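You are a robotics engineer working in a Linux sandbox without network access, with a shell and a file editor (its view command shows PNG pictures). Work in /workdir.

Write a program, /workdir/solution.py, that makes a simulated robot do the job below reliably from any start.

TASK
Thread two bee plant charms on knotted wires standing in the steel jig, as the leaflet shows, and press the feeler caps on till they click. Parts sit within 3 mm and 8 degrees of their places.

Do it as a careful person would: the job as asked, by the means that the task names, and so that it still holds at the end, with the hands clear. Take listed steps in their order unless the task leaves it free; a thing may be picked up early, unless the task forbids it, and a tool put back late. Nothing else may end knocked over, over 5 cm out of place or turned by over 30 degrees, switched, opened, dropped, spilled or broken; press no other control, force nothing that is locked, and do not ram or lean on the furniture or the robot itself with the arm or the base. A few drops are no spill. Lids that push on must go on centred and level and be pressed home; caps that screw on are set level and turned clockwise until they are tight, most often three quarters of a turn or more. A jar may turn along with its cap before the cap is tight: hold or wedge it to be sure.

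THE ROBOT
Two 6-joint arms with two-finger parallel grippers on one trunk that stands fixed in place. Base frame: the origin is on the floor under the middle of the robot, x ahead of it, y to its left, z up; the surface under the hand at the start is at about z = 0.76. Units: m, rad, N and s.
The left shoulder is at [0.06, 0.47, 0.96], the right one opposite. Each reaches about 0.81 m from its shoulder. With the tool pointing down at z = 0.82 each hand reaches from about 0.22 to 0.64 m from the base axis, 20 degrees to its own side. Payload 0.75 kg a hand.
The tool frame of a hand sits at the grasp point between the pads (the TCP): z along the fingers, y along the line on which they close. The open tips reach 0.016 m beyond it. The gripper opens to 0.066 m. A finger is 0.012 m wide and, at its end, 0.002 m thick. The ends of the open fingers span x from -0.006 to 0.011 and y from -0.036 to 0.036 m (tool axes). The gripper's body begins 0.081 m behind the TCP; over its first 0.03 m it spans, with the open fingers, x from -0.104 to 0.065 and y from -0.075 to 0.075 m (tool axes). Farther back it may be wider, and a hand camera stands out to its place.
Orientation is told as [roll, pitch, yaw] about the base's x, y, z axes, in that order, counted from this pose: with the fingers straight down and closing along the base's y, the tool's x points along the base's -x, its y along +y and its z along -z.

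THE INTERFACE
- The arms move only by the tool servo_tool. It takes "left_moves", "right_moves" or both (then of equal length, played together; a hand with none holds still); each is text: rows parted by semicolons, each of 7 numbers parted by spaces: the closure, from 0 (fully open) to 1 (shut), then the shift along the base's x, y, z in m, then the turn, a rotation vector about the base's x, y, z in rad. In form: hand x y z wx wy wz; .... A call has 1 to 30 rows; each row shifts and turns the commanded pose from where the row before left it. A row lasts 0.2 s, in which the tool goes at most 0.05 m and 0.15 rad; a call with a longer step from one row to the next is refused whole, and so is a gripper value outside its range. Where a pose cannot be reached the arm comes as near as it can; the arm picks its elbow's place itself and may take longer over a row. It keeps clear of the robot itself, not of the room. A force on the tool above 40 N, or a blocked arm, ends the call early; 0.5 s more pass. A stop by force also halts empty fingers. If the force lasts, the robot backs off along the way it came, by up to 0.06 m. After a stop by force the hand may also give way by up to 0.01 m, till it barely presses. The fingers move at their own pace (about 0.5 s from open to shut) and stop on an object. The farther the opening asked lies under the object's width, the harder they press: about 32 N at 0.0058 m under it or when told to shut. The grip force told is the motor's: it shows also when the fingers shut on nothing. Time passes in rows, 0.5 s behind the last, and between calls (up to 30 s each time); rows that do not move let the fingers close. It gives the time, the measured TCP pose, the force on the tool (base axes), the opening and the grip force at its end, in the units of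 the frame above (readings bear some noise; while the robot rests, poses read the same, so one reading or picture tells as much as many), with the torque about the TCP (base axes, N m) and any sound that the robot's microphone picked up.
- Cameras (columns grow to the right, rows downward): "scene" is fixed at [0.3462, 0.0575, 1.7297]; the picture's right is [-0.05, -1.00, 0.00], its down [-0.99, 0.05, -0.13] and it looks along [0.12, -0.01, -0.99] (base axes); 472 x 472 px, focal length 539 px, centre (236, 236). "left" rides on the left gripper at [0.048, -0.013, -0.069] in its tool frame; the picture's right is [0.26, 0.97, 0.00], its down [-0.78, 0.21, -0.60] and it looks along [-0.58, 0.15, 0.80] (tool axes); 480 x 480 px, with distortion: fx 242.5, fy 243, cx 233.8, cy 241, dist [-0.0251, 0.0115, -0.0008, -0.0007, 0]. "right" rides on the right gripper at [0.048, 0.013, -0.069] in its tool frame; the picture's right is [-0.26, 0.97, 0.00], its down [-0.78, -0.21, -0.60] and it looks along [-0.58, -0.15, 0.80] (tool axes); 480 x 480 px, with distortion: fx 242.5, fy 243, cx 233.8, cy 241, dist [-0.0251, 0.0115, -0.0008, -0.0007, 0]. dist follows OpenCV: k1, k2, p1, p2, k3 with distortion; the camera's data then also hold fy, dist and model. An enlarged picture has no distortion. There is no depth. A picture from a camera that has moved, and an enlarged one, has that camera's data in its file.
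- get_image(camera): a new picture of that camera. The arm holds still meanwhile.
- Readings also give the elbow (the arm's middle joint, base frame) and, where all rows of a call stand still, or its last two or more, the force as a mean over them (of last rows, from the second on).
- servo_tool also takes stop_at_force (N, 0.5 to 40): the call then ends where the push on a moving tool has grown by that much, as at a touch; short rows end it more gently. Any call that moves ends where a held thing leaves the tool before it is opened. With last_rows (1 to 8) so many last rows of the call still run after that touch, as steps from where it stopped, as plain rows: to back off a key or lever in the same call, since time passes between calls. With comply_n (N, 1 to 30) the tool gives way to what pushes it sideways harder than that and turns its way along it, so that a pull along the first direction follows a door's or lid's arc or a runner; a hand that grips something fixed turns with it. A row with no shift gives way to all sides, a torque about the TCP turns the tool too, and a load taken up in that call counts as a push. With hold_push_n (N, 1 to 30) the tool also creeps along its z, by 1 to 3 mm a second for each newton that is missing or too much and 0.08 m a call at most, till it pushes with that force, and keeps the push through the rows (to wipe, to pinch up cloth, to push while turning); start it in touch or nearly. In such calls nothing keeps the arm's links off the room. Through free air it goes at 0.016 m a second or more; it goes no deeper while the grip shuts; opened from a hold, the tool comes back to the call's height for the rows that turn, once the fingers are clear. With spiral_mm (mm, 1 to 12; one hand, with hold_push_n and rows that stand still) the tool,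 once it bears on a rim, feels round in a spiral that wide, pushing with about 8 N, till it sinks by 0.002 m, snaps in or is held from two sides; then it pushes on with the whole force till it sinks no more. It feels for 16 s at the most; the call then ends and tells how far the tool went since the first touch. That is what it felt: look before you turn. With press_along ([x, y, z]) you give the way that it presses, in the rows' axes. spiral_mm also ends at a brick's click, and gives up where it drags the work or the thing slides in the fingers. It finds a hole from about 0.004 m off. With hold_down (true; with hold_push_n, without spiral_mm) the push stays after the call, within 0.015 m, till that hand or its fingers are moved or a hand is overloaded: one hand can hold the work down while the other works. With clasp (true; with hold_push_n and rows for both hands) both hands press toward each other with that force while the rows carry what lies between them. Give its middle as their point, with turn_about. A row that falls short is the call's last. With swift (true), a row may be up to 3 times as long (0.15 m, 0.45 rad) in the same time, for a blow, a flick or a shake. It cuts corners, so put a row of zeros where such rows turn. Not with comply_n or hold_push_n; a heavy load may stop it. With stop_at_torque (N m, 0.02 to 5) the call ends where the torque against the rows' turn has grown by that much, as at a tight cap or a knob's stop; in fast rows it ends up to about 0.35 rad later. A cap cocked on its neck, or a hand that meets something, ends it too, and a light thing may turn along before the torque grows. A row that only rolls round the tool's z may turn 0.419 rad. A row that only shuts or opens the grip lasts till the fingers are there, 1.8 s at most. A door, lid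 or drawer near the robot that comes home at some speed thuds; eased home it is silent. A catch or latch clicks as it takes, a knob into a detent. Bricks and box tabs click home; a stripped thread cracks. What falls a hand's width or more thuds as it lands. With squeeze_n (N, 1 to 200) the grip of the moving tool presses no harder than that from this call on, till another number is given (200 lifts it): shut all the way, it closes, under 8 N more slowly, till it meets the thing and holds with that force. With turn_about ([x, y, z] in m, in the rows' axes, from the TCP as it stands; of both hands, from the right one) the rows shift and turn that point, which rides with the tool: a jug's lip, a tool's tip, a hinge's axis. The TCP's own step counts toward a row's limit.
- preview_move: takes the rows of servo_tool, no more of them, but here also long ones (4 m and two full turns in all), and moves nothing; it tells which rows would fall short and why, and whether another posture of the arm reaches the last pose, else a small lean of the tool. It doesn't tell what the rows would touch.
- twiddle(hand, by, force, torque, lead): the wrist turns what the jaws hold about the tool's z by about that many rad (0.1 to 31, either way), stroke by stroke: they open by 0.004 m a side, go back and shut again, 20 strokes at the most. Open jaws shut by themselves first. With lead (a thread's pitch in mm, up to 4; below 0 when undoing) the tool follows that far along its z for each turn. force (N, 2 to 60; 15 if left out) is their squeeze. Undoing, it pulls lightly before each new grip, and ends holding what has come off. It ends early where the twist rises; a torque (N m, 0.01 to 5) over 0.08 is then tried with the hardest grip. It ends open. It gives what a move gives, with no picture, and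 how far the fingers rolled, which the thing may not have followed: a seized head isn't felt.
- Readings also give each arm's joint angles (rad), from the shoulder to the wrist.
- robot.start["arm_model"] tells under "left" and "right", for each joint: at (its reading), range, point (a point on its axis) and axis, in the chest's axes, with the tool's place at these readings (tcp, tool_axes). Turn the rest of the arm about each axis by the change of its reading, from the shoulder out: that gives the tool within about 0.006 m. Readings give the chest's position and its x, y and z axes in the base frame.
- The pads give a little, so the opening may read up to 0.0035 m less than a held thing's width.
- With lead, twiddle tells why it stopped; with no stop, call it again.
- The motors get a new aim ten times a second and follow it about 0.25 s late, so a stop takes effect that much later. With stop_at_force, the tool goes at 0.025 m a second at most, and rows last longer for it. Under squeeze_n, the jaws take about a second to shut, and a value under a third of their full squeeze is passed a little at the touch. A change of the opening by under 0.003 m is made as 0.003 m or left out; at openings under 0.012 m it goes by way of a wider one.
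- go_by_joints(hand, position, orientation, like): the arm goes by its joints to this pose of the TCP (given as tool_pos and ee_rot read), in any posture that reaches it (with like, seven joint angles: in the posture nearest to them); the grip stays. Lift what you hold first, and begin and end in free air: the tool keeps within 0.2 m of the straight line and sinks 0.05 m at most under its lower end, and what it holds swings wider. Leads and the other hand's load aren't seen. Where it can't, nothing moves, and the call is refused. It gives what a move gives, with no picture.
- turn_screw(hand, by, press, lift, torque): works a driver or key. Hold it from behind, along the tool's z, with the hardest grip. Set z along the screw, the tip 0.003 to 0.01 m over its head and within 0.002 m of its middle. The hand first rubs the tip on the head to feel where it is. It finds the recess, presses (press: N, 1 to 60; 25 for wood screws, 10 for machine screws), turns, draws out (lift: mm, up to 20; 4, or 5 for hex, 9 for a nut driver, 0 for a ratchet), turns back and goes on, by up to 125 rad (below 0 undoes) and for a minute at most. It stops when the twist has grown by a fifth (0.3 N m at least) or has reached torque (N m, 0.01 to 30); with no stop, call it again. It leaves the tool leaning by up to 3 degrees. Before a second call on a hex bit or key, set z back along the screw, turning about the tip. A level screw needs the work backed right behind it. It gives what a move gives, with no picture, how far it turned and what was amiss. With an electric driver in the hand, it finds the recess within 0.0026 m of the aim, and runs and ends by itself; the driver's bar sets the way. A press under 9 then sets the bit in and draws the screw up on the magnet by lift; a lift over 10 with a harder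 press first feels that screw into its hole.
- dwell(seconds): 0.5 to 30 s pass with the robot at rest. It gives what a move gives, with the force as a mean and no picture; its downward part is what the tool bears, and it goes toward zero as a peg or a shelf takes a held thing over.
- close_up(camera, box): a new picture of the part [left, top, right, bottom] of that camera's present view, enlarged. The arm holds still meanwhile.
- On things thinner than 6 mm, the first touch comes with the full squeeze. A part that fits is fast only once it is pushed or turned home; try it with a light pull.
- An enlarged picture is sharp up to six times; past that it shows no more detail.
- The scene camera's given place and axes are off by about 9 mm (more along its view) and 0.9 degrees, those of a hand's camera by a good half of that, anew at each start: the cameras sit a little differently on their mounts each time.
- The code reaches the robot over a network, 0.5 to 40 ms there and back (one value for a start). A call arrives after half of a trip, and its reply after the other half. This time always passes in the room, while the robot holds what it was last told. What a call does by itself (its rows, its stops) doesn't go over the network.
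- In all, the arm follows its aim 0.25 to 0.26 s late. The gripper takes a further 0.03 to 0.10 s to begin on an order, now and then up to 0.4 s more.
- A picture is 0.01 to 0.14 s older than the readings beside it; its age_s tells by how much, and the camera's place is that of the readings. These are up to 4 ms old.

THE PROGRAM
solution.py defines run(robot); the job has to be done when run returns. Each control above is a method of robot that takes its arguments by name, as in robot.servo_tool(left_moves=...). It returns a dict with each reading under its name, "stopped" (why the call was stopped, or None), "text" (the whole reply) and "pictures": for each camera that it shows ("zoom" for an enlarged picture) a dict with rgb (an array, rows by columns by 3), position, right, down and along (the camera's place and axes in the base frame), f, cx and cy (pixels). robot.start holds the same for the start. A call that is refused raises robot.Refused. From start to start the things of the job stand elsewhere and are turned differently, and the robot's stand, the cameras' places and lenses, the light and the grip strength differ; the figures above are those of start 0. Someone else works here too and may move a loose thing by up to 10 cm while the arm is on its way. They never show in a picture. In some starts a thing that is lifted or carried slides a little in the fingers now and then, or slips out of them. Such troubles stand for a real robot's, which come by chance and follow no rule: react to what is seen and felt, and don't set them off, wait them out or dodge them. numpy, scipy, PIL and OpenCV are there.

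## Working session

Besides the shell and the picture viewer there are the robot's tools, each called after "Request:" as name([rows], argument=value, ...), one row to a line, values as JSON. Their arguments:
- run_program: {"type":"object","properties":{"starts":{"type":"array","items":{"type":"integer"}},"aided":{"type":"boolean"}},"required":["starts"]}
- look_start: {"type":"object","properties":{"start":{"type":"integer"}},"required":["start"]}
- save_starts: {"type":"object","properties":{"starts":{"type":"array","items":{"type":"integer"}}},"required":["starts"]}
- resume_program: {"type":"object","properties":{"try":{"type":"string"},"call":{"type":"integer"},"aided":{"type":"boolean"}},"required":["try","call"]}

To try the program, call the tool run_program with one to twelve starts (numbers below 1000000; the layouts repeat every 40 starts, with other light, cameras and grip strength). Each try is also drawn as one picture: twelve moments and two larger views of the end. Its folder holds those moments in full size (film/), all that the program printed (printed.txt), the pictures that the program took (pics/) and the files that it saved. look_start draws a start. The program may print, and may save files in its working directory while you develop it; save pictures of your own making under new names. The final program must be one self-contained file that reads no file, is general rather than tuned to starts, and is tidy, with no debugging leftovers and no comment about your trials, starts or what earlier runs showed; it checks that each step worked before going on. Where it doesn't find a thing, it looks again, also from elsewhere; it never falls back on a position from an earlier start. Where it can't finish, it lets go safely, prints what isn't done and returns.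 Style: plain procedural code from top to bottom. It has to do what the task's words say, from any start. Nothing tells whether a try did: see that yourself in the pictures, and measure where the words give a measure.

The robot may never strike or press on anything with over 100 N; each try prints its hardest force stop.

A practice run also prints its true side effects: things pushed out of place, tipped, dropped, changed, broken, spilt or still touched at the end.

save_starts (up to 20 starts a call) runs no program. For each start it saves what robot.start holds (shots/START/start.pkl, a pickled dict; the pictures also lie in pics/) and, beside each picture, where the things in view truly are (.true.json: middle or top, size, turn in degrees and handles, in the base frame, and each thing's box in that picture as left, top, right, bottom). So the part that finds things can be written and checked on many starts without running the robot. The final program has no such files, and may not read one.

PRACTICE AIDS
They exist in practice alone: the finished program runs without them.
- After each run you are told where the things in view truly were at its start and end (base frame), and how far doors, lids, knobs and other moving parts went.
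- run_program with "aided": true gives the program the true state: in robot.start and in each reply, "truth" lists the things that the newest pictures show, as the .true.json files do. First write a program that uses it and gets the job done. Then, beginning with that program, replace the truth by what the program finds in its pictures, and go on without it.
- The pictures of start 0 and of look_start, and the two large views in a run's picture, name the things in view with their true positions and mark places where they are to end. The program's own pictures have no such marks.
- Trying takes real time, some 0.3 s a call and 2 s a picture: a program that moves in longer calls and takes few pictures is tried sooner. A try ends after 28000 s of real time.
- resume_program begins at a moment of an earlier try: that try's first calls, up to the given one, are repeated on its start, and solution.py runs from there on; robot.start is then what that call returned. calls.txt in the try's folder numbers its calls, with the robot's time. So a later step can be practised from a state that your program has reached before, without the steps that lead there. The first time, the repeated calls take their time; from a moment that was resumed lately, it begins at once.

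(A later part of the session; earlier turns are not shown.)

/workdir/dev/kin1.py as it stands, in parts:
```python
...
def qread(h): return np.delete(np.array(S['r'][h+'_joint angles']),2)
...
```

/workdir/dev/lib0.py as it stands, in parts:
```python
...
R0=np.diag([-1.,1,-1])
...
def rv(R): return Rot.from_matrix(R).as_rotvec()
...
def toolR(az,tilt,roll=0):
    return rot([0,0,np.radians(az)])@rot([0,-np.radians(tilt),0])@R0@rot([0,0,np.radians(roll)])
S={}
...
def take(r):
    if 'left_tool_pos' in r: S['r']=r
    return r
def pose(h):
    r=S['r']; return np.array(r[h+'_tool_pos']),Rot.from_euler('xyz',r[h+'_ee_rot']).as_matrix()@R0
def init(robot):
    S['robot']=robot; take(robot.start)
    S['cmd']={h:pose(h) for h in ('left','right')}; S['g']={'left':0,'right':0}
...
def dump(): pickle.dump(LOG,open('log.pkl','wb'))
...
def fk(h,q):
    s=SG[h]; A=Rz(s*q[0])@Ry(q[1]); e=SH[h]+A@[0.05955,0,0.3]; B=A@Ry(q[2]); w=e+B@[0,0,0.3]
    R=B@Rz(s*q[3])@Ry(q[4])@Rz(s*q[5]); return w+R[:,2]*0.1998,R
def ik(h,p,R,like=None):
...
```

```bash
cd /workdir/dev; cat > a12.py <<'E'
from lib0 import *
from scipy.optimize import least_squares
import sys
for run in sys.argv[1:]:
    D=pickle.load(open(f'../runs/{run}/D.pkl','rb'))
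    for h in ('left','right'):
      for k in range(4):
        d=[x for x in D if x[0]==h and x[1]==k]
        C=np.array([x[3] for x in d])*1e3; Q=np.array([(ik(h,*x[5],x[4])*0.6+x[4]*0.4) for x in d])*1e3
        s=''
        for j in range(6):
            def res(x): return np.clip(Q[:-1,j],C[1:,j]-x[0]-x[1],C[1:,j]-x[0]+x[1])-Q[1:,j]
            o=least_squares(res,[0,3.]); s+=' | %5.1f %4.1f (%3.1f)'%(*o.x,o.fun.std())
        print(run[-6:],h[0],k,s,' gbj',' '.join('%.0f'%v for v in C[0]-Q[0]))
E
python3 a12.py 009_start0 009_start5
```

```text
start0 l 0  |  -0.2  1.9 (2.1) | -17.2 13.0 (1.4) |  -9.6  6.3 (2.0) |   1.1  2.1 (4.0) |  -0.9  2.3 (2.8) |   0.0  2.2 (4.8)  gbj -1 -2 -9 -1 1 -3
start0 l 1  |   0.6  1.4 (1.5) | -20.5 14.6 (1.1) |  -7.2  4.9 (4.7) |  -1.0  1.5 (3.8) |  -3.9  1.6 (3.7) |   0.6  1.0 (5.1)  gbj -3 -7 -16 3 -8 -1
start0 l 2  |   1.2  2.2 (1.9) | -11.5  8.7 (1.7) |  -7.3  5.9 (2.4) |  -0.9  2.0 (2.0) |  -1.4  2.8 (3.0) |   2.3  1.9 (3.6)  gbj -3 -24 -1 -2 5 3
start0 l 3  |  -0.1  1.0 (1.7) | -22.9 14.3 (2.6) | -11.0  3.5 (5.1) |   4.9  1.8 (3.1) |  -1.0  1.5 (4.1) |  -0.1  1.7 (4.1)  gbj -2 -6 -14 9 -0 -8
start0 r 0  |   0.1  2.1 (1.7) | -17.4 13.7 (2.2) |  -9.2  6.8 (3.4) |   1.6  1.6 (2.9) |  -2.4  4.2 (3.2) |  -0.3  2.4 (3.7)  gbj 2 -4 -18 1 -3 -6
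start0 r 1  |   0.5  1.3 (2.2) | -21.3 15.5 (1.9) | -12.7  6.4 (5.2) |  -1.1  2.1 (4.2) |  -0.9  1.6 (5.1) |   1.7  1.7 (5.1)  gbj 1 -7 -16 -3 -11 2
start0 r 2  |   0.2  3.1 (2.1) | -12.1  9.7 (1.4) |  -7.8  6.8 (2.3) |  -1.4  2.4 (2.6) |  -2.5  3.5 (3.4) |   1.8  2.0 (3.8)  gbj -6 -23 1 2 4 -3
start0 r 3  |  -0.8  1.9 (1.8) | -21.6 15.1 (3.7) | -10.2  4.4 (6.4) |   5.6  2.0 (2.7) |  -0.5  4.6 (4.7) |   0.4  3.1 (3.6)  gbj -3 -9 -14 8 -4 -0
start5 l 0  |  -1.3  1.7 (1.5) | -18.3 13.6 (1.8) | -10.3  4.9 (3.1) |   3.3  1.1 (3.9) |  -1.7  4.8 (3.9) |  -2.0  0.9 (3.6)  gbj -3 -4 -1 8 -9 -11
start5 l 1  |   0.3  1.0 (1.5) | -22.0 15.1 (1.2) |  -7.6  6.5 (3.5) |   0.0  1.7 (4.2) |  -2.7  2.9 (2.7) |   1.0  1.6 (5.3)  gbj -2 -5 -19 -0 -7 0
start5 l 2  |  -1.7  1.6 (2.2) | -11.8  9.2 (2.4) |  -9.1  7.8 (2.5) |   0.1  2.1 (2.1) |  -1.2  4.5 (2.9) |  -1.3  1.8 (3.7)  gbj -2 -23 -0 -3 5 4
start5 l 3  |  -0.6  0.2 (2.5) | -22.2 16.9 (2.9) |  -7.7  6.7 (4.3) |   5.4  3.0 (2.4) |   0.2  3.8 (3.9) |  -1.3  1.8 (2.9)  gbj -1 -4 -20 9 6 -9
start5 r 0  |  -0.1  1.0 (1.5) | -17.4 13.0 (2.4) |  -9.3  7.3 (2.8) |   2.3  0.8 (2.7) |  -2.4  2.9 (2.9) |  -1.7  1.7 (2.7)  gbj 2 -6 -15 -0 -11 1
start5 r 1  |   1.0  1.2 (1.4) | -19.9 15.0 (2.4) | -11.0  8.3 (4.5) |   0.6  0.9 (4.2) |   0.3  2.2 (3.9) |   1.3  3.1 (4.0)  gbj 1 -4 -24 -4 -3 9
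start5 r 2  |  -0.6  2.3 (2.4) | -13.1  9.9 (1.9) |  -5.7  8.7 (3.2) |  -0.2  1.1 (2.5) |  -3.0  4.3 (3.4) |  -0.4  2.6 (2.8)  gbj -4 -22 1 -1 6 6
start5 r 3  |   0.2  1.2 (1.7) | -22.9 16.0 (1.9) |  -7.7  5.8 (4.8) |   4.5  3.1 (3.0) |  -2.2  3.3 (3.2) |   0.5  2.4 (3.3)  gbj -5 -5 -19 12 2 -9
```

```bash
cd /workdir/dev; cat > a13.py <<'E'
from lib0 import *
from scipy.optimize import least_squares
import sys
allr=[]
for run in sys.argv[1:]:
    D=pickle.load(open(f'../runs/{run}/D.pkl','rb'))
    for h in ('left','right'):
      for k in range(4):
        d=[x for x in D if x[0]==h and x[1]==k]
        C=np.array([x[3] for x in d]); Q=np.array([(ik(h,*x[5],x[4])*0.6+x[4]*0.4) for x in d])
        A=C[1:].copy(); mv=np.ones(len(A),bool)
        for j in range(6):
            def res(x): return np.clip(Q[:-1,j],C[1:,j]-x[0]-x[1],C[1:,j]-x[0]+x[1])-Q[1:,j]
            o=least_squares(res,[0,.003],x_scale=1e-3); dq=np.diff(Q[:,j]); A[:,j]=Q[1:,j]+o.x[0]+o.x[1]*np.sign(dq); mv&=abs(dq)>0.003
        for i in np.where(mv)[0]:
            p,R=fk(h,A[i]); pc,Rc=fk(h,C[i+1]); pp,Rp=fk(h,C[i]); allr.append(np.r_[p-pc,rv(R@Rc.T),pc,pc-pp,rv(Rc@Rp.T),np.diff(C,axis=0)[i],A[i]-C[i+1]])
a=np.array(allr)*1e3; print(len(a),'sd',a[:,:6].std(0))
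for i in range(3):
    for per in (0.5,1,1.5,2,2.5,3,4,5):
        print('%.2f'%abs(np.mean(a[:,i]*np.exp(2j*np.pi*a[:,6+i]/per))),end=' ')
    print()
print(np.corrcoef(a[:,:6].T,a[:,9:15].T)[:6,6:].round(2))
print(np.corrcoef(a[:,21:27].T).round(2))
print(np.corrcoef(a[:,21:27].T,a[:,15:21].T)[:6,6:].round(2))
E
python3 a13.py 009_start0 009_start5
```

```text
56 sd [0.7716 0.9921 1.0661 2.4253 2.6679 2.4439]
0.01 0.13 0.10 0.06 0.10 0.18 0.02 0.06 
0.06 0.12 0.07 0.03 0.11 0.31 0.07 0.04 
0.30 0.17 0.08 0.19 0.17 0.13 0.22 0.16 
[[ 0.23 -0.16 -0.15 -0.09  0.07 -0.27]
 [ 0.03 -0.17 -0.15 -0.32  0.1  -0.04]
 [-0.13  0.06  0.14  0.15 -0.16 -0.05]
 [ 0.23 -0.1  -0.18 -0.21  0.18 -0.01]
 [ 0.14 -0.14  0.   -0.13 -0.01 -0.09]
 [-0.24  0.04 -0.05 -0.17  0.09  0.17]]
[[ 1.   -0.04 -0.13 -0.44 -0.05  0.59]
 [-0.04  1.   -0.78 -0.01  0.49 -0.01]
 [-0.13 -0.78  1.    0.11 -0.72 -0.12]
 [-0.44 -0.01  0.11  1.   -0.02 -0.79]
 [-0.05  0.49 -0.72 -0.02  1.   -0.02]
 [ 0.59 -0.01 -0.12 -0.79 -0.02  1.  ]]
[[ 0.11  0.07  0.06  0.01 -0.01 -0.12]
 [-0.27  0.29  0.11  0.02 -0.09  0.1 ]
 [ 0.11 -0.17 -0.04  0.1   0.02  0.02]
 [-0.05 -0.03  0.05  0.    0.25  0.07]
 [ 0.04 -0.01 -0.14 -0.15 -0.03 -0.13]
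 [ 0.01  0.1  -0.01 -0.09 -0.31  0.01]]
```

```bash
cd /workdir; cat >> dev/kin1.py <<'E'
def gbj(h,p,R,like):
    l=list(map(float,np.insert(like,2,0)))
    r=take(S['robot'].go_by_joints(hand=h,position=[float(x) for x in p],orientation=[float(x) for x in Rot.from_matrix(R@R0).as_euler('xyz')],like=l))
    S['cmd'][h]=(np.array(p,float),R); return r
def jrows(h,qs,**kw):
    rows=[]
    for q in qs:
        p,R=fk(h,q); pc,Rc=S['cmd'][h]; rows.append(' '.join('%.7f'%x for x in [S['g'][h],*(p-pc),*rv(R@Rc.T)])); S['cmd'][h]=(p,R)
    r=take(S['robot'].servo_tool(**{h+'_moves':';'.join(rows)},**kw))
    if r['stopped']: print('STOPPED',r['stopped'])
    return r
E
cat > dev/e7.py <<'E'
def run(robot):
    init(robot)
    D=[]; h='left'
    p,R=np.array([0.47,0.13,0.96]),toolR(-42,30); q0=ik(h,p,R,qread(h)); gbj(h,p,R,q0)
    def rec(tag,q): D.append((tag,q,qread(h),pose(h),S['r']['clock']))
    e=np.eye(6)
    for tag,amp,n,still in (('w12',0.012,1,1),('w12n5',0.012,5,1),('w6',0.006,1,1),('w12s0',0.012,1,0)):
        for i in range(8):
            for a,b in ((0,1),(1,0)):
                qs=[q0+e[0]*amp*(a+(b-a)*(k+1)/n) for k in range(n)]; jrows(h,qs+[qs[-1]]*still); rec(tag+'+-'[a],qs[-1])
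    for i in range(12):
        jrows(h,[q0+e[0]*0.012,q0+e[0]*0.012,q0,q0]); rec('there_back',q0)
    for i in range(12):
        jrows(h,[q0,q0]); rec('zero',q0)
    for i in range(16):
        q=q0+e[0]*0.00002*(i%2); jrows(h,[q,q]); rec('tiny',q)
    for i in range(30):
        q=q0+e[4]*0.001*i; jrows(h,[q,q]); rec('p5',q)
    pickle.dump(D,open('D.pkl','wb'))
E
cat dev/base0.py dev/kin1.py dev/e7.py > solution.py; cat dev/base0.py dev/kin1.py > dev/lib0.py
```

```text
(no output)
```

Request:
run_program(starts=[0])

```text
start 0: the program ran to its end; ended at 140 s after 135 calls; force stops 0; side effects: none; picture: runs/010_start0/film.png
truly, at the start (base frame, m): knotted twin wire middle [0.548, 0.146, 0.832], turned -90.0 degrees; tail bead middle [0.445, 0.155, 0.78], turned -90.0 degrees; striped body bead middle [0.553, -0.17, 0.771], turned -106.0 degrees; collar bead middle [0.445, 0.205, 0.779], turned -90.0 degrees; eyelet with wings middle [0.421, -0.001, 0.778], turned -169.0 degrees; eyed head bead middle [0.355, 0.081, 0.766], turned -43.0 degrees; knotted twin wire middle [0.548, -0.046, 0.832], turned -90.0 degrees; tail bead middle [0.445, -0.055, 0.78], turned -90.0 degrees; striped body bead middle [0.493, 0.274, 0.771], turned 19.0 degrees; collar bead middle [0.445, -0.105, 0.779], turned -90.0 degrees; eyelet with wings middle [0.59, 0.099, 0.766], turned -70.0 degrees; eyed head bead middle [0.367, 0.092, 0.766], turned 104.0 degrees; feeler cap middle [0.349, 0.015, 0.764], turned 159.0 degrees; feeler cap middle [0.372, -0.019, 0.764], turned -105.0 degrees; threading jig middle [0.505, 0.05, 0.784], turned -90.0 degrees; pin board middle [0.495, 0.05, 0.777], turned -90.0 degrees
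truly, at the end (base frame, m): knotted twin wire middle [0.548, 0.146, 0.832], turned -90.0 degrees; tail bead middle [0.445, 0.155, 0.78], turned -90.0 degrees; striped body bead middle [0.553, -0.17, 0.771], turned -106.0 degrees; collar bead middle [0.445, 0.205, 0.779], turned -90.0 degrees; eyelet with wings middle [0.421, -0.001, 0.778], turned -169.0 degrees; eyed head bead middle [0.355, 0.081, 0.766], turned -43.0 degrees; knotted twin wire middle [0.548, -0.046, 0.832], turned -90.0 degrees; tail bead middle [0.445, -0.055, 0.78], turned -90.0 degrees; striped body bead middle [0.493, 0.274, 0.771], turned 19.0 degrees; collar bead middle [0.445, -0.105, 0.779], turned -90.0 degrees; eyelet with wings middle [0.59, 0.099, 0.766], turned -70.0 degrees; eyed head bead middle [0.367, 0.092, 0.766], turned 104.0 degrees; feeler cap middle [0.349, 0.015, 0.764], turned 159.0 degrees; feeler cap middle [0.372, -0.019, 0.764], turned -105.0 degrees; threading jig middle [0.505, 0.05, 0.784], turned -90.0 degrees; pin board middle [0.495, 0.05, 0.777], turned -90.0 degrees
```

```bash
cd /workdir/dev; cat > a14.py <<'E'
from lib0 import *
import sys
D=pickle.load(open(f'../runs/{sys.argv[1]}/D.pkl','rb'))
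q0=D[1][1]
tags=list(dict.fromkeys(d[0] for d in D))
for t in tags:
    Q=np.array([ik('left',*d[3],d[2])-q0 for d in D if d[0]==t])*1e3
    print(t)
    for j in ((0,4) if t!='p5' else (0,2,3,4)): print('   q%d'%j,' '.join('%5.1f'%v for v in Q[:,j]))
E
python3 a14.py 010_start0
```

```text
w12+
   q0   9.0   9.9   9.5   8.6   7.4   8.1   7.5  10.2
   q4   3.2   1.9   3.1   0.2   5.4   3.9   2.2   0.6
w12-
   q0   1.9   2.5   3.9   2.9   5.4   3.6   2.9   3.7
   q4   4.6  -0.7  -0.6   7.3   4.9   2.5   0.5  -5.3
w12n5+
   q0   7.1   9.2   9.1   7.0   9.6  11.0  10.3  10.1
   q4   7.4   0.8  -4.2   8.8   2.4   6.7   3.6   2.6
w12n5-
   q0  -1.1   3.4   1.0  -0.2   1.4   3.0   3.4   1.9
   q4   6.1  -1.4   2.2   7.7   1.2   4.4   4.5   0.4
w6+
   q0   3.8   1.3   2.4   1.8   3.3   3.3   2.6   2.5
   q4   0.1  -2.6  -1.2  -1.2  -1.9  -3.8  -4.3  -2.8
w6-
   q0   0.3   1.4   1.4   2.6   2.6   2.2   1.7   1.5
   q4  -1.0  -1.5  -1.5  -3.0  -2.2  -2.5  -2.6  -4.6
w12s0+
   q0  10.0   6.8  10.6   7.1   8.6   6.9   6.5   7.6
   q4   0.1   0.3   5.6   3.7   0.6   1.0   6.6   5.8
w12s0-
   q0   1.4  -1.4   1.3   6.8   2.7   2.1   6.5   1.8
   q4  -0.1   1.2   4.5   3.2   0.9   6.3   5.6   6.7
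there_back
   q0   0.8   1.7   1.1   0.7   0.2   3.8   3.6   0.5   1.8   3.4   7.8   1.9
   q4   5.2   5.4   2.8   4.0   4.6   2.3   4.2   5.0   0.6   7.4   2.9   3.4
zero
   q0   1.9   1.9   1.7   1.7   1.6   1.6   1.6   1.4   1.4   1.4   1.4   1.2
   q4   3.4   3.4   3.5   3.5   3.7   3.7   3.7   3.8   3.8   3.8   0.7   0.8
tiny
   q0   1.2   1.2   1.2   1.1   1.1   1.1   0.9   0.9   0.9   0.5   0.5   0.5   0.5   0.5   0.5   0.5
   q4   0.8   0.8   0.5   0.6   0.6   0.6   0.5   0.5   0.5   2.4   2.4   2.4   2.4   2.4   2.1   2.1
p5
   q0   0.4   0.5   0.4   0.3   0.5   0.7   0.5   1.1   0.9   0.5   0.9   0.5   0.5   0.5   0.5   0.3   0.3   0.5   0.3   0.5   0.5   0.7   0.6   0.6   0.6   0.6   0.6   0.3  -0.0  -0.2
   q2   4.9   5.3   5.8   5.8   6.1   5.9   6.2   7.1   6.9   8.9   8.1   8.7   8.6   8.6   7.7   8.0   8.2   8.6   9.1   9.1   8.2   7.9   7.6   7.4   7.4   6.7   6.7   8.7   7.1   7.5
   q3  -0.4  -0.5  -0.3  -0.4  -0.5  -2.3  -2.2  -5.5  -5.5  -3.2  -4.3  -3.2  -3.2  -3.2  -3.4  -3.2  -3.2  -3.3  -3.2  -2.3  -2.3  -2.4  -2.3  -2.3  -2.3  -2.4  -2.4  -1.3  -3.3  -3.2
   q4   2.2   2.1   1.7   2.4   1.6   2.6   2.5   1.8   3.3  11.2  12.9  11.5  11.8  11.8  13.0  12.9  12.6  12.5  12.1  23.9  24.4  24.5  24.7  25.0  25.0  25.2  25.2  22.1  22.4  22.0
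```

```bash
cd /workdir; ls; ls dev; cat dev/base0.py; cat dev/kin1.py; cat dev/v0.py
```

```text
dev
pics
runs
shots
solution.py
start0
a10.py
a11.py
a12.py
a13.py
a14.py
a3.py
a4.py
a5.py
a6.py
a7.py
a8.py
a9.py
base0.py
e1.py
e2.py
e3.py
e4.py
e5.py
e6.py
e7.py
kin0.py
kin1.py
leaf_l.png
leaf_r.png
lib0.py
m.png
mont.py
ov.py
ov0.png
ov1.png
pnp.pkl
v0.py
import numpy as np, pickle, time
from PIL import Image
from scipy.spatial.transform import Rotation as Rot
np.set_printoptions(precision=4,suppress=True,linewidth=200)
R0=np.diag([-1.,1,-1])
def rot(v): return Rot.from_rotvec(v).as_matrix()
def rv(R): return Rot.from_matrix(R).as_rotvec()
def unit(v): v=np.asarray(v,float); return v/np.linalg.norm(v)
def toolR(az,tilt,roll=0):
    return rot([0,0,np.radians(az)])@rot([0,-np.radians(tilt),0])@R0@rot([0,0,np.radians(roll)])
S={}
LOG=[]
def take(r):
    if 'left_tool_pos' in r: S['r']=r
    return r
def pose(h):
    r=S['r']; return np.array(r[h+'_tool_pos']),Rot.from_euler('xyz',r[h+'_ee_rot']).as_matrix()@R0
def init(robot):
    S['robot']=robot; take(robot.start)
    S['cmd']={h:pose(h) for h in ('left','right')}; S['g']={'left':0,'right':0}
def step(h,dp,dw=(0,0,0),n=None,g=None,still=0,v=0.03,w=0.12,**kw):
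    dp=np.array(dp,float);dw=np.array(dw,float)
    if g is not None: S['g'][h]=g
    if n is None: n=int(max(1,np.ceil(np.linalg.norm(dp)/v),np.ceil(np.linalg.norm(dw)/w)))
    rows=[' '.join('%.6f'%x for x in [S['g'][h],*(dp/n),*(dw/n)])]*n+['%.4f 0 0 0 0 0 0'%S['g'][h]]*still
    for k in range(0,len(rows),30):
        r=take(S['robot'].servo_tool(**{h+'_moves':';'.join(rows[k:k+30])},**kw))
        if r['stopped']: print('STOPPED',r['stopped']); break
    p,R=S['cmd'][h]; S['cmd'][h]=(p+dp,rot(dw)@R)
    return r
def goto(h,p,R,**kw):
    p0,Rc=S['cmd'][h]
    return step(h,np.array(p)-p0,rv(R@Rc.T),**kw)
def show(h,tag=''):
    p,R=pose(h);pc,Rc=S['cmd'][h];r=S['r']
    print(tag,'t',r['clock'],'p',p,'err mm',(p-pc)*1e3,'deg',np.degrees(rv(R@Rc.T)).round(2),'F',r[h+'_force'],'q',r[h+'_joint angles'])
def pic(cam,name,box=None):
    rb=S['robot']
    p=(rb.get_image(camera=cam)['pictures'][cam] if box is None else rb.close_up(camera=cam,box=[float(b) for b in box])['pictures']['zoom'])
    LOG.append((name,cam,box,p,{k:v for k,v in S['r'].items() if k not in('pictures',)}))
    Image.fromarray(p['rgb']).save(name+'.png')
    return p
def proj(p,X):
    d=np.asarray(X)-p['position']; z=d@p['along']
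    return np.stack([p['cx']+p['f']*(d@p['right'])/z,p['cy']+p['f']*(d@p['down'])/z],-1)
def dump(): pickle.dump(LOG,open('log.pkl','wb'))
SH={'left':np.array([0.06,0.47,0.96]),'right':np.array([0.06,-0.47,0.96])}
SG={'left':-1,'right':1}
LO=np.array([-3.054,-1.815,0.035,-3.054,-1.832,-3.054]);HI=np.array([3.054,1.221,3.106,3.054,2.199,3.054])
def Rz(a): c,s=np.cos(a),np.sin(a); return np.array([[c,-s,0],[s,c,0],[0,0,1]])
def Ry(a): c,s=np.cos(a),np.sin(a); return np.array([[c,0,s],[0,1,0],[-s,0,c]])
def fk(h,q):
    s=SG[h]; A=Rz(s*q[0])@Ry(q[1]); e=SH[h]+A@[0.05955,0,0.3]; B=A@Ry(q[2]); w=e+B@[0,0,0.3]
    R=B@Rz(s*q[3])@Ry(q[4])@Rz(s*q[5]); return w+R[:,2]*0.1998,R
def ik(h,p,R,like=None):
    s=SG[h]; w=p-R[:,2]*0.1998-SH[h]; az=np.arctan2(w[1],w[0]); r=np.hypot(w[0],w[1])
    a=np.hypot(0.05955,0.3);b=0.3;be=np.arctan2(0.05955,0.3)
    c=(w@w-a*a-b*b)/(2*a*b)
    if abs(c)>1: return None
    g=np.arccos(c); q2=np.arctan2(r,w[2])-be-np.arctan2(b*np.sin(g),a+b*c); q4=g+be
    M=(Rz(az)@Ry(q2+q4)).T@R
    best=None
    for f in (1,-1):
        q=np.array([s*az,q2,q4,s*np.arctan2(f*M[1,2],f*M[0,2]),f*np.arccos(np.clip(M[2,2],-1,1)),s*np.arctan2(f*M[2,1],-f*M[2,0])])
        d=np.abs(q-like).sum() if like is not None else abs(q[3])
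        if best is None or d<best[0]: best=(d,q)
    return best[1]
def qread(h): return np.delete(np.array(S['r'][h+'_joint angles']),2)
def jac(h,q):
    p,R=fk(h,q); J=np.zeros((6,6))
    for j in range(6):
        d=np.zeros(6); d[j]=1e-6; p2,R2=fk(h,q+d); J[:3,j]=(p2-p)/1e-6; J[3:,j]=rv(R2@R.T)/1e-6
    return J
def gbj(h,p,R,like):
    l=list(map(float,np.insert(like,2,0)))
    r=take(S['robot'].go_by_joints(hand=h,position=[float(x) for x in p],orientation=[float(x) for x in Rot.from_matrix(R@R0).as_euler('xyz')],like=l))
    S['cmd'][h]=(np.array(p,float),R); return r
def jrows(h,qs,**kw):
    rows=[]
    for q in qs:
        p,R=fk(h,q); pc,Rc=S['cmd'][h]; rows.append(' '.join('%.7f'%x for x in [S['g'][h],*(p-pc),*rv(R@Rc.T)])); S['cmd'][h]=(p,R)
    r=take(S['robot'].servo_tool(**{h+'_moves':';'.join(rows)},**kw))
    if r['stopped']: print('STOPPED',r['stopped'])
    return r
from lib0 import *
import cv2
from scipy.ndimage import map_coordinates
def mkcam(p):
    M=np.array([p['right'],p['down'],p['along']]).T; u,_,v=np.linalg.svd(M)
    return dict(R=u@v,t=np.array(p['position'],float),f=np.array([p['f'],p.get('fy',p['f'])]),c=np.array([p['cx'],p['cy']])-0.5,dist=p.get('dist'),rgb=p['rgb'])
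def project(c,X,R=None,t=None):
    R=c['R'] if R is None else R; t=c['t'] if t is None else t
    Y=(X-t)@R; z=np.maximum(Y[...,2:],1e-3); x=Y[...,:2]/z
    if c['dist'] is not None:
        x=np.clip(x,-2.5,2.5)
        k1,k2,p1,p2,k3=c['dist']; r2=(x*x).sum(-1,keepdims=True); a,b=x[...,:1],x[...,1:]
        x=x*(1+k1*r2+k2*r2*r2)+np.concatenate([2*p1*a*b+p2*(r2+2*a*a),p1*(r2+2*b*b)+2*p2*a*b],-1)
    return x*c['f']+c['c']
G0=dict(mx=0.079,my=0.194,mz=0.0101,jx=0.010,jw=0.024,jl=0.055,jz=0.038,bx=0.054,by=0.095,bw=0.011,bz=0.034)
def edges(G,yb):
    # points, tangent, inward-blue direction, kind
    P=[];T=[];N=[];K=[]
    def seg(a,b,n,k,m):
        a=np.array(a,float);b=np.array(b,float)
        for s in (np.arange(m)+.5)/m: P.append(a+(b-a)*s);T.append(unit(b-a));N.append(n);K.append(k)
    g=G
    for s in (1,-1):
        seg([s*g['mx'],-g['my'],g['mz']],[s*g['mx'],g['my'],g['mz']],[-s,0,0],0,80)
        seg([-g['mx'],s*g['my'],g['mz']],[g['mx'],s*g['my'],g['mz']],[0,-s,0],0,36)
        seg([g['jx']+s*g['jw'],-g['jl'],g['jz']],[g['jx']+s*g['jw'],g['jl'],g['jz']],[s,0,0],1,30)
        seg([g['jx']-g['jw'],s*g['jl'],g['jz']],[g['jx']+g['jw'],s*g['jl'],g['jz']],[0,s,0],1,14)
    return np.array(P)+[0.495,yb,0.76],np.array(T),np.array(N,float),np.array(K)
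def search(F,u,n,reach,valid):
    s=np.arange(-reach-1.5,reach+1.51,0.5)
    pts=u[:,None]+s[None,:,None]*n[:,None]
    v=map_coordinates(F,[pts[...,1],pts[...,0]],order=1,mode='nearest')
    ok=map_coordinates(valid,[pts[...,1],pts[...,0]],order=0,mode='constant')
    g=(v[:,4:]-v[:,:-4])*ok[:,2:-2]; s=s[2:-2]
    k=np.argmax(g[:,1:-1],1)+1; i=np.arange(len(u))
    a,b,c=g[i,k-1],g[i,k],g[i,k+1]
    d=s[k]+0.5*np.clip((a-c)/(2*(a-2*b+c)-1e-9),-1,1)
    return d,b*(a>0)*(c>0)
def fit(c,yb,G=G0,reaches=(30,20,12,6,3,2)):
    rgb=c['rgb'].astype(np.float32)
    F=cv2.GaussianBlur(rgb[...,2]-rgb[...,0],(0,0),0.7)
    F2=cv2.GaussianBlur(-rgb[...,0],(0,0),0.5)
    dark=(cv2.GaussianBlur(rgb.max(2),(0,0),1)<62)&(F<12)
    valid=1-cv2.dilate(dark.astype('uint8'),np.ones((7,7))); valid[:3]=0;valid[-3:]=0;valid[:,:3]=0;valid[:,-3:]=0
    P,T,N,K=edges(G,yb); R,t=c['R'].copy(),c['t'].copy()
    for it,reach in enumerate(reaches):
        u=project(c,P,R,t); tt=project(c,P+T*1e-4,R,t)-u; tt/=np.linalg.norm(tt,axis=1,keepdims=True)+1e-12
        n=np.stack([-tt[:,1],tt[:,0]],1); n*=np.sign(((project(c,P+N*1e-4,R,t)-u)*n).sum(1))[:,None]
        d,w=search(F,u,n,reach,valid)
        m=(w>np.where(K==0,35,14))&(((P-t)@R)[:,2]>0.02)&((K==0)|(reach<15))
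        if reach<=3:
            d2,w2=search(F2,u,n,reach,valid); m&=(w2>10)&(abs(d2-d)<1.2); d=d2
        tgt=u+d[:,None]*n
        for k in range(6):
            def res(x): return ((project(c,P[m],rot(x[:3])@R,t+x[3:])-tgt[m])*n[m]).sum(1)
            r=res(np.zeros(6)); J=np.array([(res(e*1e-6)-r)/1e-6 for e in np.eye(6)]).T
            sc=max(0.4,reach*0.15)*(3 if k<2 else 1); W=1/(1+(r/sc)**2)**2
            Pr=np.diag([1/0.08**2]*3+[1/0.015**2]*3)*sc**2*(10 if reach>5 else 0.1); x0=np.r_[rv(R@c['R'].T),t-c['t']]
            H=J.T@(J*W[:,None]); x=-np.linalg.solve(H+Pr,J.T@(W*r)+Pr@x0)
            R=rot(x[:3])@R;t=t+x[3:]
    inl=np.abs(r)<0.8; mm=np.where(m)[0][inl]
    return dict(R=R,t=t,idx=mm,tgt=tgt[mm],n=n[mm],rms=r[inl].std(),cov=np.linalg.inv(H+Pr)*0.3**2,frac=inl.mean())
```

View /workdir/start0/pics/000_scene.png

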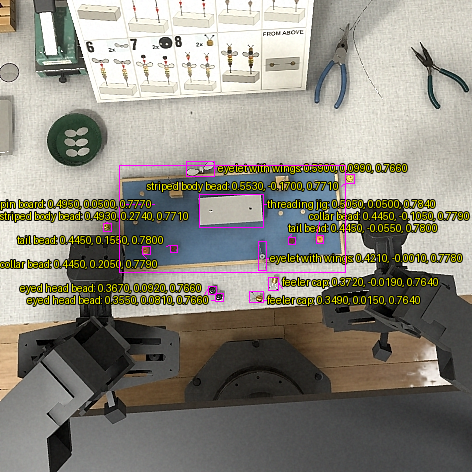

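```bash
cd /workdir; ls runs/005_start0 runs/006_start0; cat dev/mont.py; cat shots/0/pics/*scene*.true.json | head -150
```

```text
runs/005_start0:
body.png
calls.txt
cap1.png
cap2.png
collar.png
f0.png
f1.png
f2.png
f3.png
f4.png
f5.png
f6.png
film
film.png
heads.png
jig1.png
leafA0.png
leafA1.png
leafA2.png
leafA3.png
leafA4.png
log.pkl
peg.png
pics
printed.txt
solution.py
tail.png
tail2.png
wings.png
wire_low.png
wire_mid.png
wire_top.png

runs/006_start0:
D.pkl
calls.txt
closed.png
film
film.png
log.pkl
pics
printed.txt
s0.png
s12.png
s15.png
s18.png
s21.png
s24.png
s27.png
s3.png
s30.png
s33.png
s36.png
s39.png
s42.png
s45.png
s48.png
s6.png
s9.png
solution.py
import sys
from PIL import Image
out=sys.argv[1]; n=int(sys.argv[2]); fs=sys.argv[3:]
ims=[Image.open(f).convert('RGB').rotate(180) if not f.startswith('=') else Image.open(f[1:]).convert('RGB') for f in fs]
w=max(i.width for i in ims); h=max(i.height for i in ims)
W=Image.new('RGB',(w*n,h*((len(ims)+n-1)//n)))
for k,i in enumerate(ims): W.paste(i,(w*(k%n),h*(k//n)))
W.save(out)
{"time_s": 0.0, "things": [{"name": "knotted twin wire", "centre": [0.548, 0.146, 0.832], "size": [0.005, 0.005, 0.121], "yaw": -90.0, "tilt": 1, "foot_top_z": [0.772, 0.893]}, {"name": "tail bead", "centre": [0.445, 0.155, 0.78], "size": [0.012, 0.012, 0.01], "yaw": -90.0, "tilt": 0, "foot_top_z": [0.775, 0.784], "box": [170, 245, 177, 252]}, {"name": "striped body bead", "centre": [0.553, -0.17, 0.771], "size": [0.014, 0.014, 0.022], "yaw": -106.0, "tilt": 0, "foot_top_z": [0.76, 0.782], "box": [345, 174, 354, 183]}, {"name": "collar bead", "centre": [0.445, 0.205, 0.779], "size": [0.014, 0.014, 0.008], "yaw": -90.0, "tilt": 0, "foot_top_z": [0.775, 0.783], "box": [142, 246, 150, 254]}, {"name": "eyelet with wings", "centre": [0.421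, -0.001, 0.778], "size": [0.056, 0.009, 0.018], "yaw": -169.0, "tilt": 3, "foot_top_z": [0.768, 0.789], "box": [258, 241, 266, 270]}, {"name": "eyed head bead", "centre": [0.355, 0.081, 0.766], "size": [0.014, 0.014, 0.012], "yaw": -43.0, "tilt": 0, "foot_top_z": [0.76, 0.772], "box": [215, 293, 223, 301]}, {"name": "knotted twin wire", "centre": [0.548, -0.046, 0.832], "size": [0.005, 0.005, 0.121], "yaw": -90.0, "tilt": 1, "foot_top_z": [0.772, 0.893]}, {"name": "tail bead", "centre": [0.445, -0.055, 0.78], "size": [0.012, 0.012, 0.01], "yaw": -90.0, "tilt": 0, "foot_top_z": [0.775, 0.784], "box": [288, 237, 295, 244]}, {"name": "striped body bead", "centre": [0.493, 0.274, 0.771], "size": [0.014, 0.014, 0.022], "yaw": 19.0, "tilt": 0, "foot_top_z": [0.76, 0.782], "box": [103, 223, 111, 231]}, {"name": "collar bead", "centre": [0.445, -0.105, 0.779], "size": [0.014, 0.014, 0.008], "yaw": -90.0, "tilt": 0, "foot_top_z": [0.775, 0.783], "box": [316, 235, 323, 243]}, {"name": "eyelet with wings", "centre": [0.59, 0.099, 0.766], "size": [0.056, 0.009, 0.018], "yaw": -70.0, "tilt": 108, "foot_top_z": [0.755, 0.776], "box": [186, 161, 214, 176]}, {"name": "eyed head bead", "centre": [0.367, 0.092, 0.766], "size": [0.014, 0.014, 0.012], "yaw": 104.0, "tilt": 0, "foot_top_z": [0.76, 0.772], "box": [208, 286, 216, 294]}, {"name": "feeler cap", "centre": [0.349, 0.015, 0.764], "size": [0.02, 0.011, 0.024], "yaw": 159.0, "tilt": 105, "foot_top_z": [0.756, 0.773], "box": [249, 291, 263, 302]}, {"name": "feeler cap", "centre": [0.372, -0.019, 0.764], "size": [0.02, 0.011, 0.024], "yaw": -105.0, "tilt": 105, "foot_top_z": [0.756, 0.773], "box": [268, 277, 278, 290]}, {"name": "threading jig", "centre": [0.505, 0.05, 0.784], "size": [0.11, 0.048, 0.028], "yaw": -90.0, "tilt": 0, "foot_top_z":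 [0.77, 0.798], "box": [199, 194, 263, 227]}, {"name": "pin board", "centre": [0.495, 0.05, 0.777], "size": [0.4, 0.17, 0.034], "yaw": -90.0, "tilt": 0, "foot_top_z": [0.76, 0.794], "box": [119, 165, 345, 272]}]}
```

View /workdir/dev/leaf_l.png

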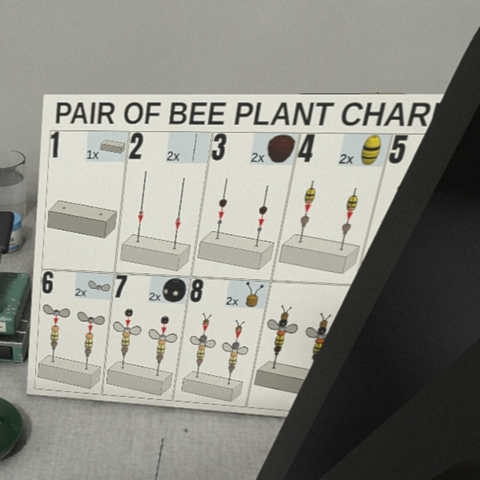

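View /workdir/dev/leaf_r.png

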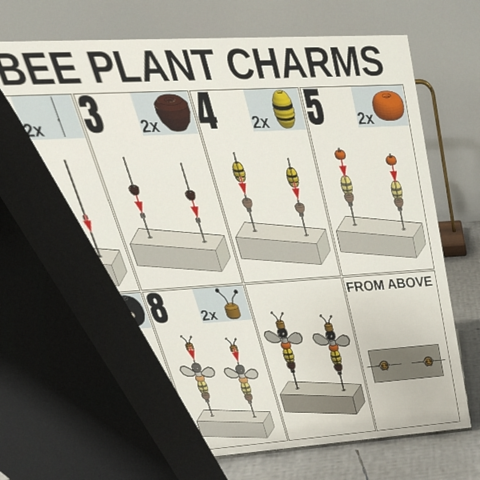

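```bash
cd /workdir; python dev/mont.py dev/m.png 4 runs/005_start0/{body,cap1,cap2,collar,heads,wings,tail2,jig1,wire_top,wire_mid,wire_low,peg}.png
```

```text
(no output)
```

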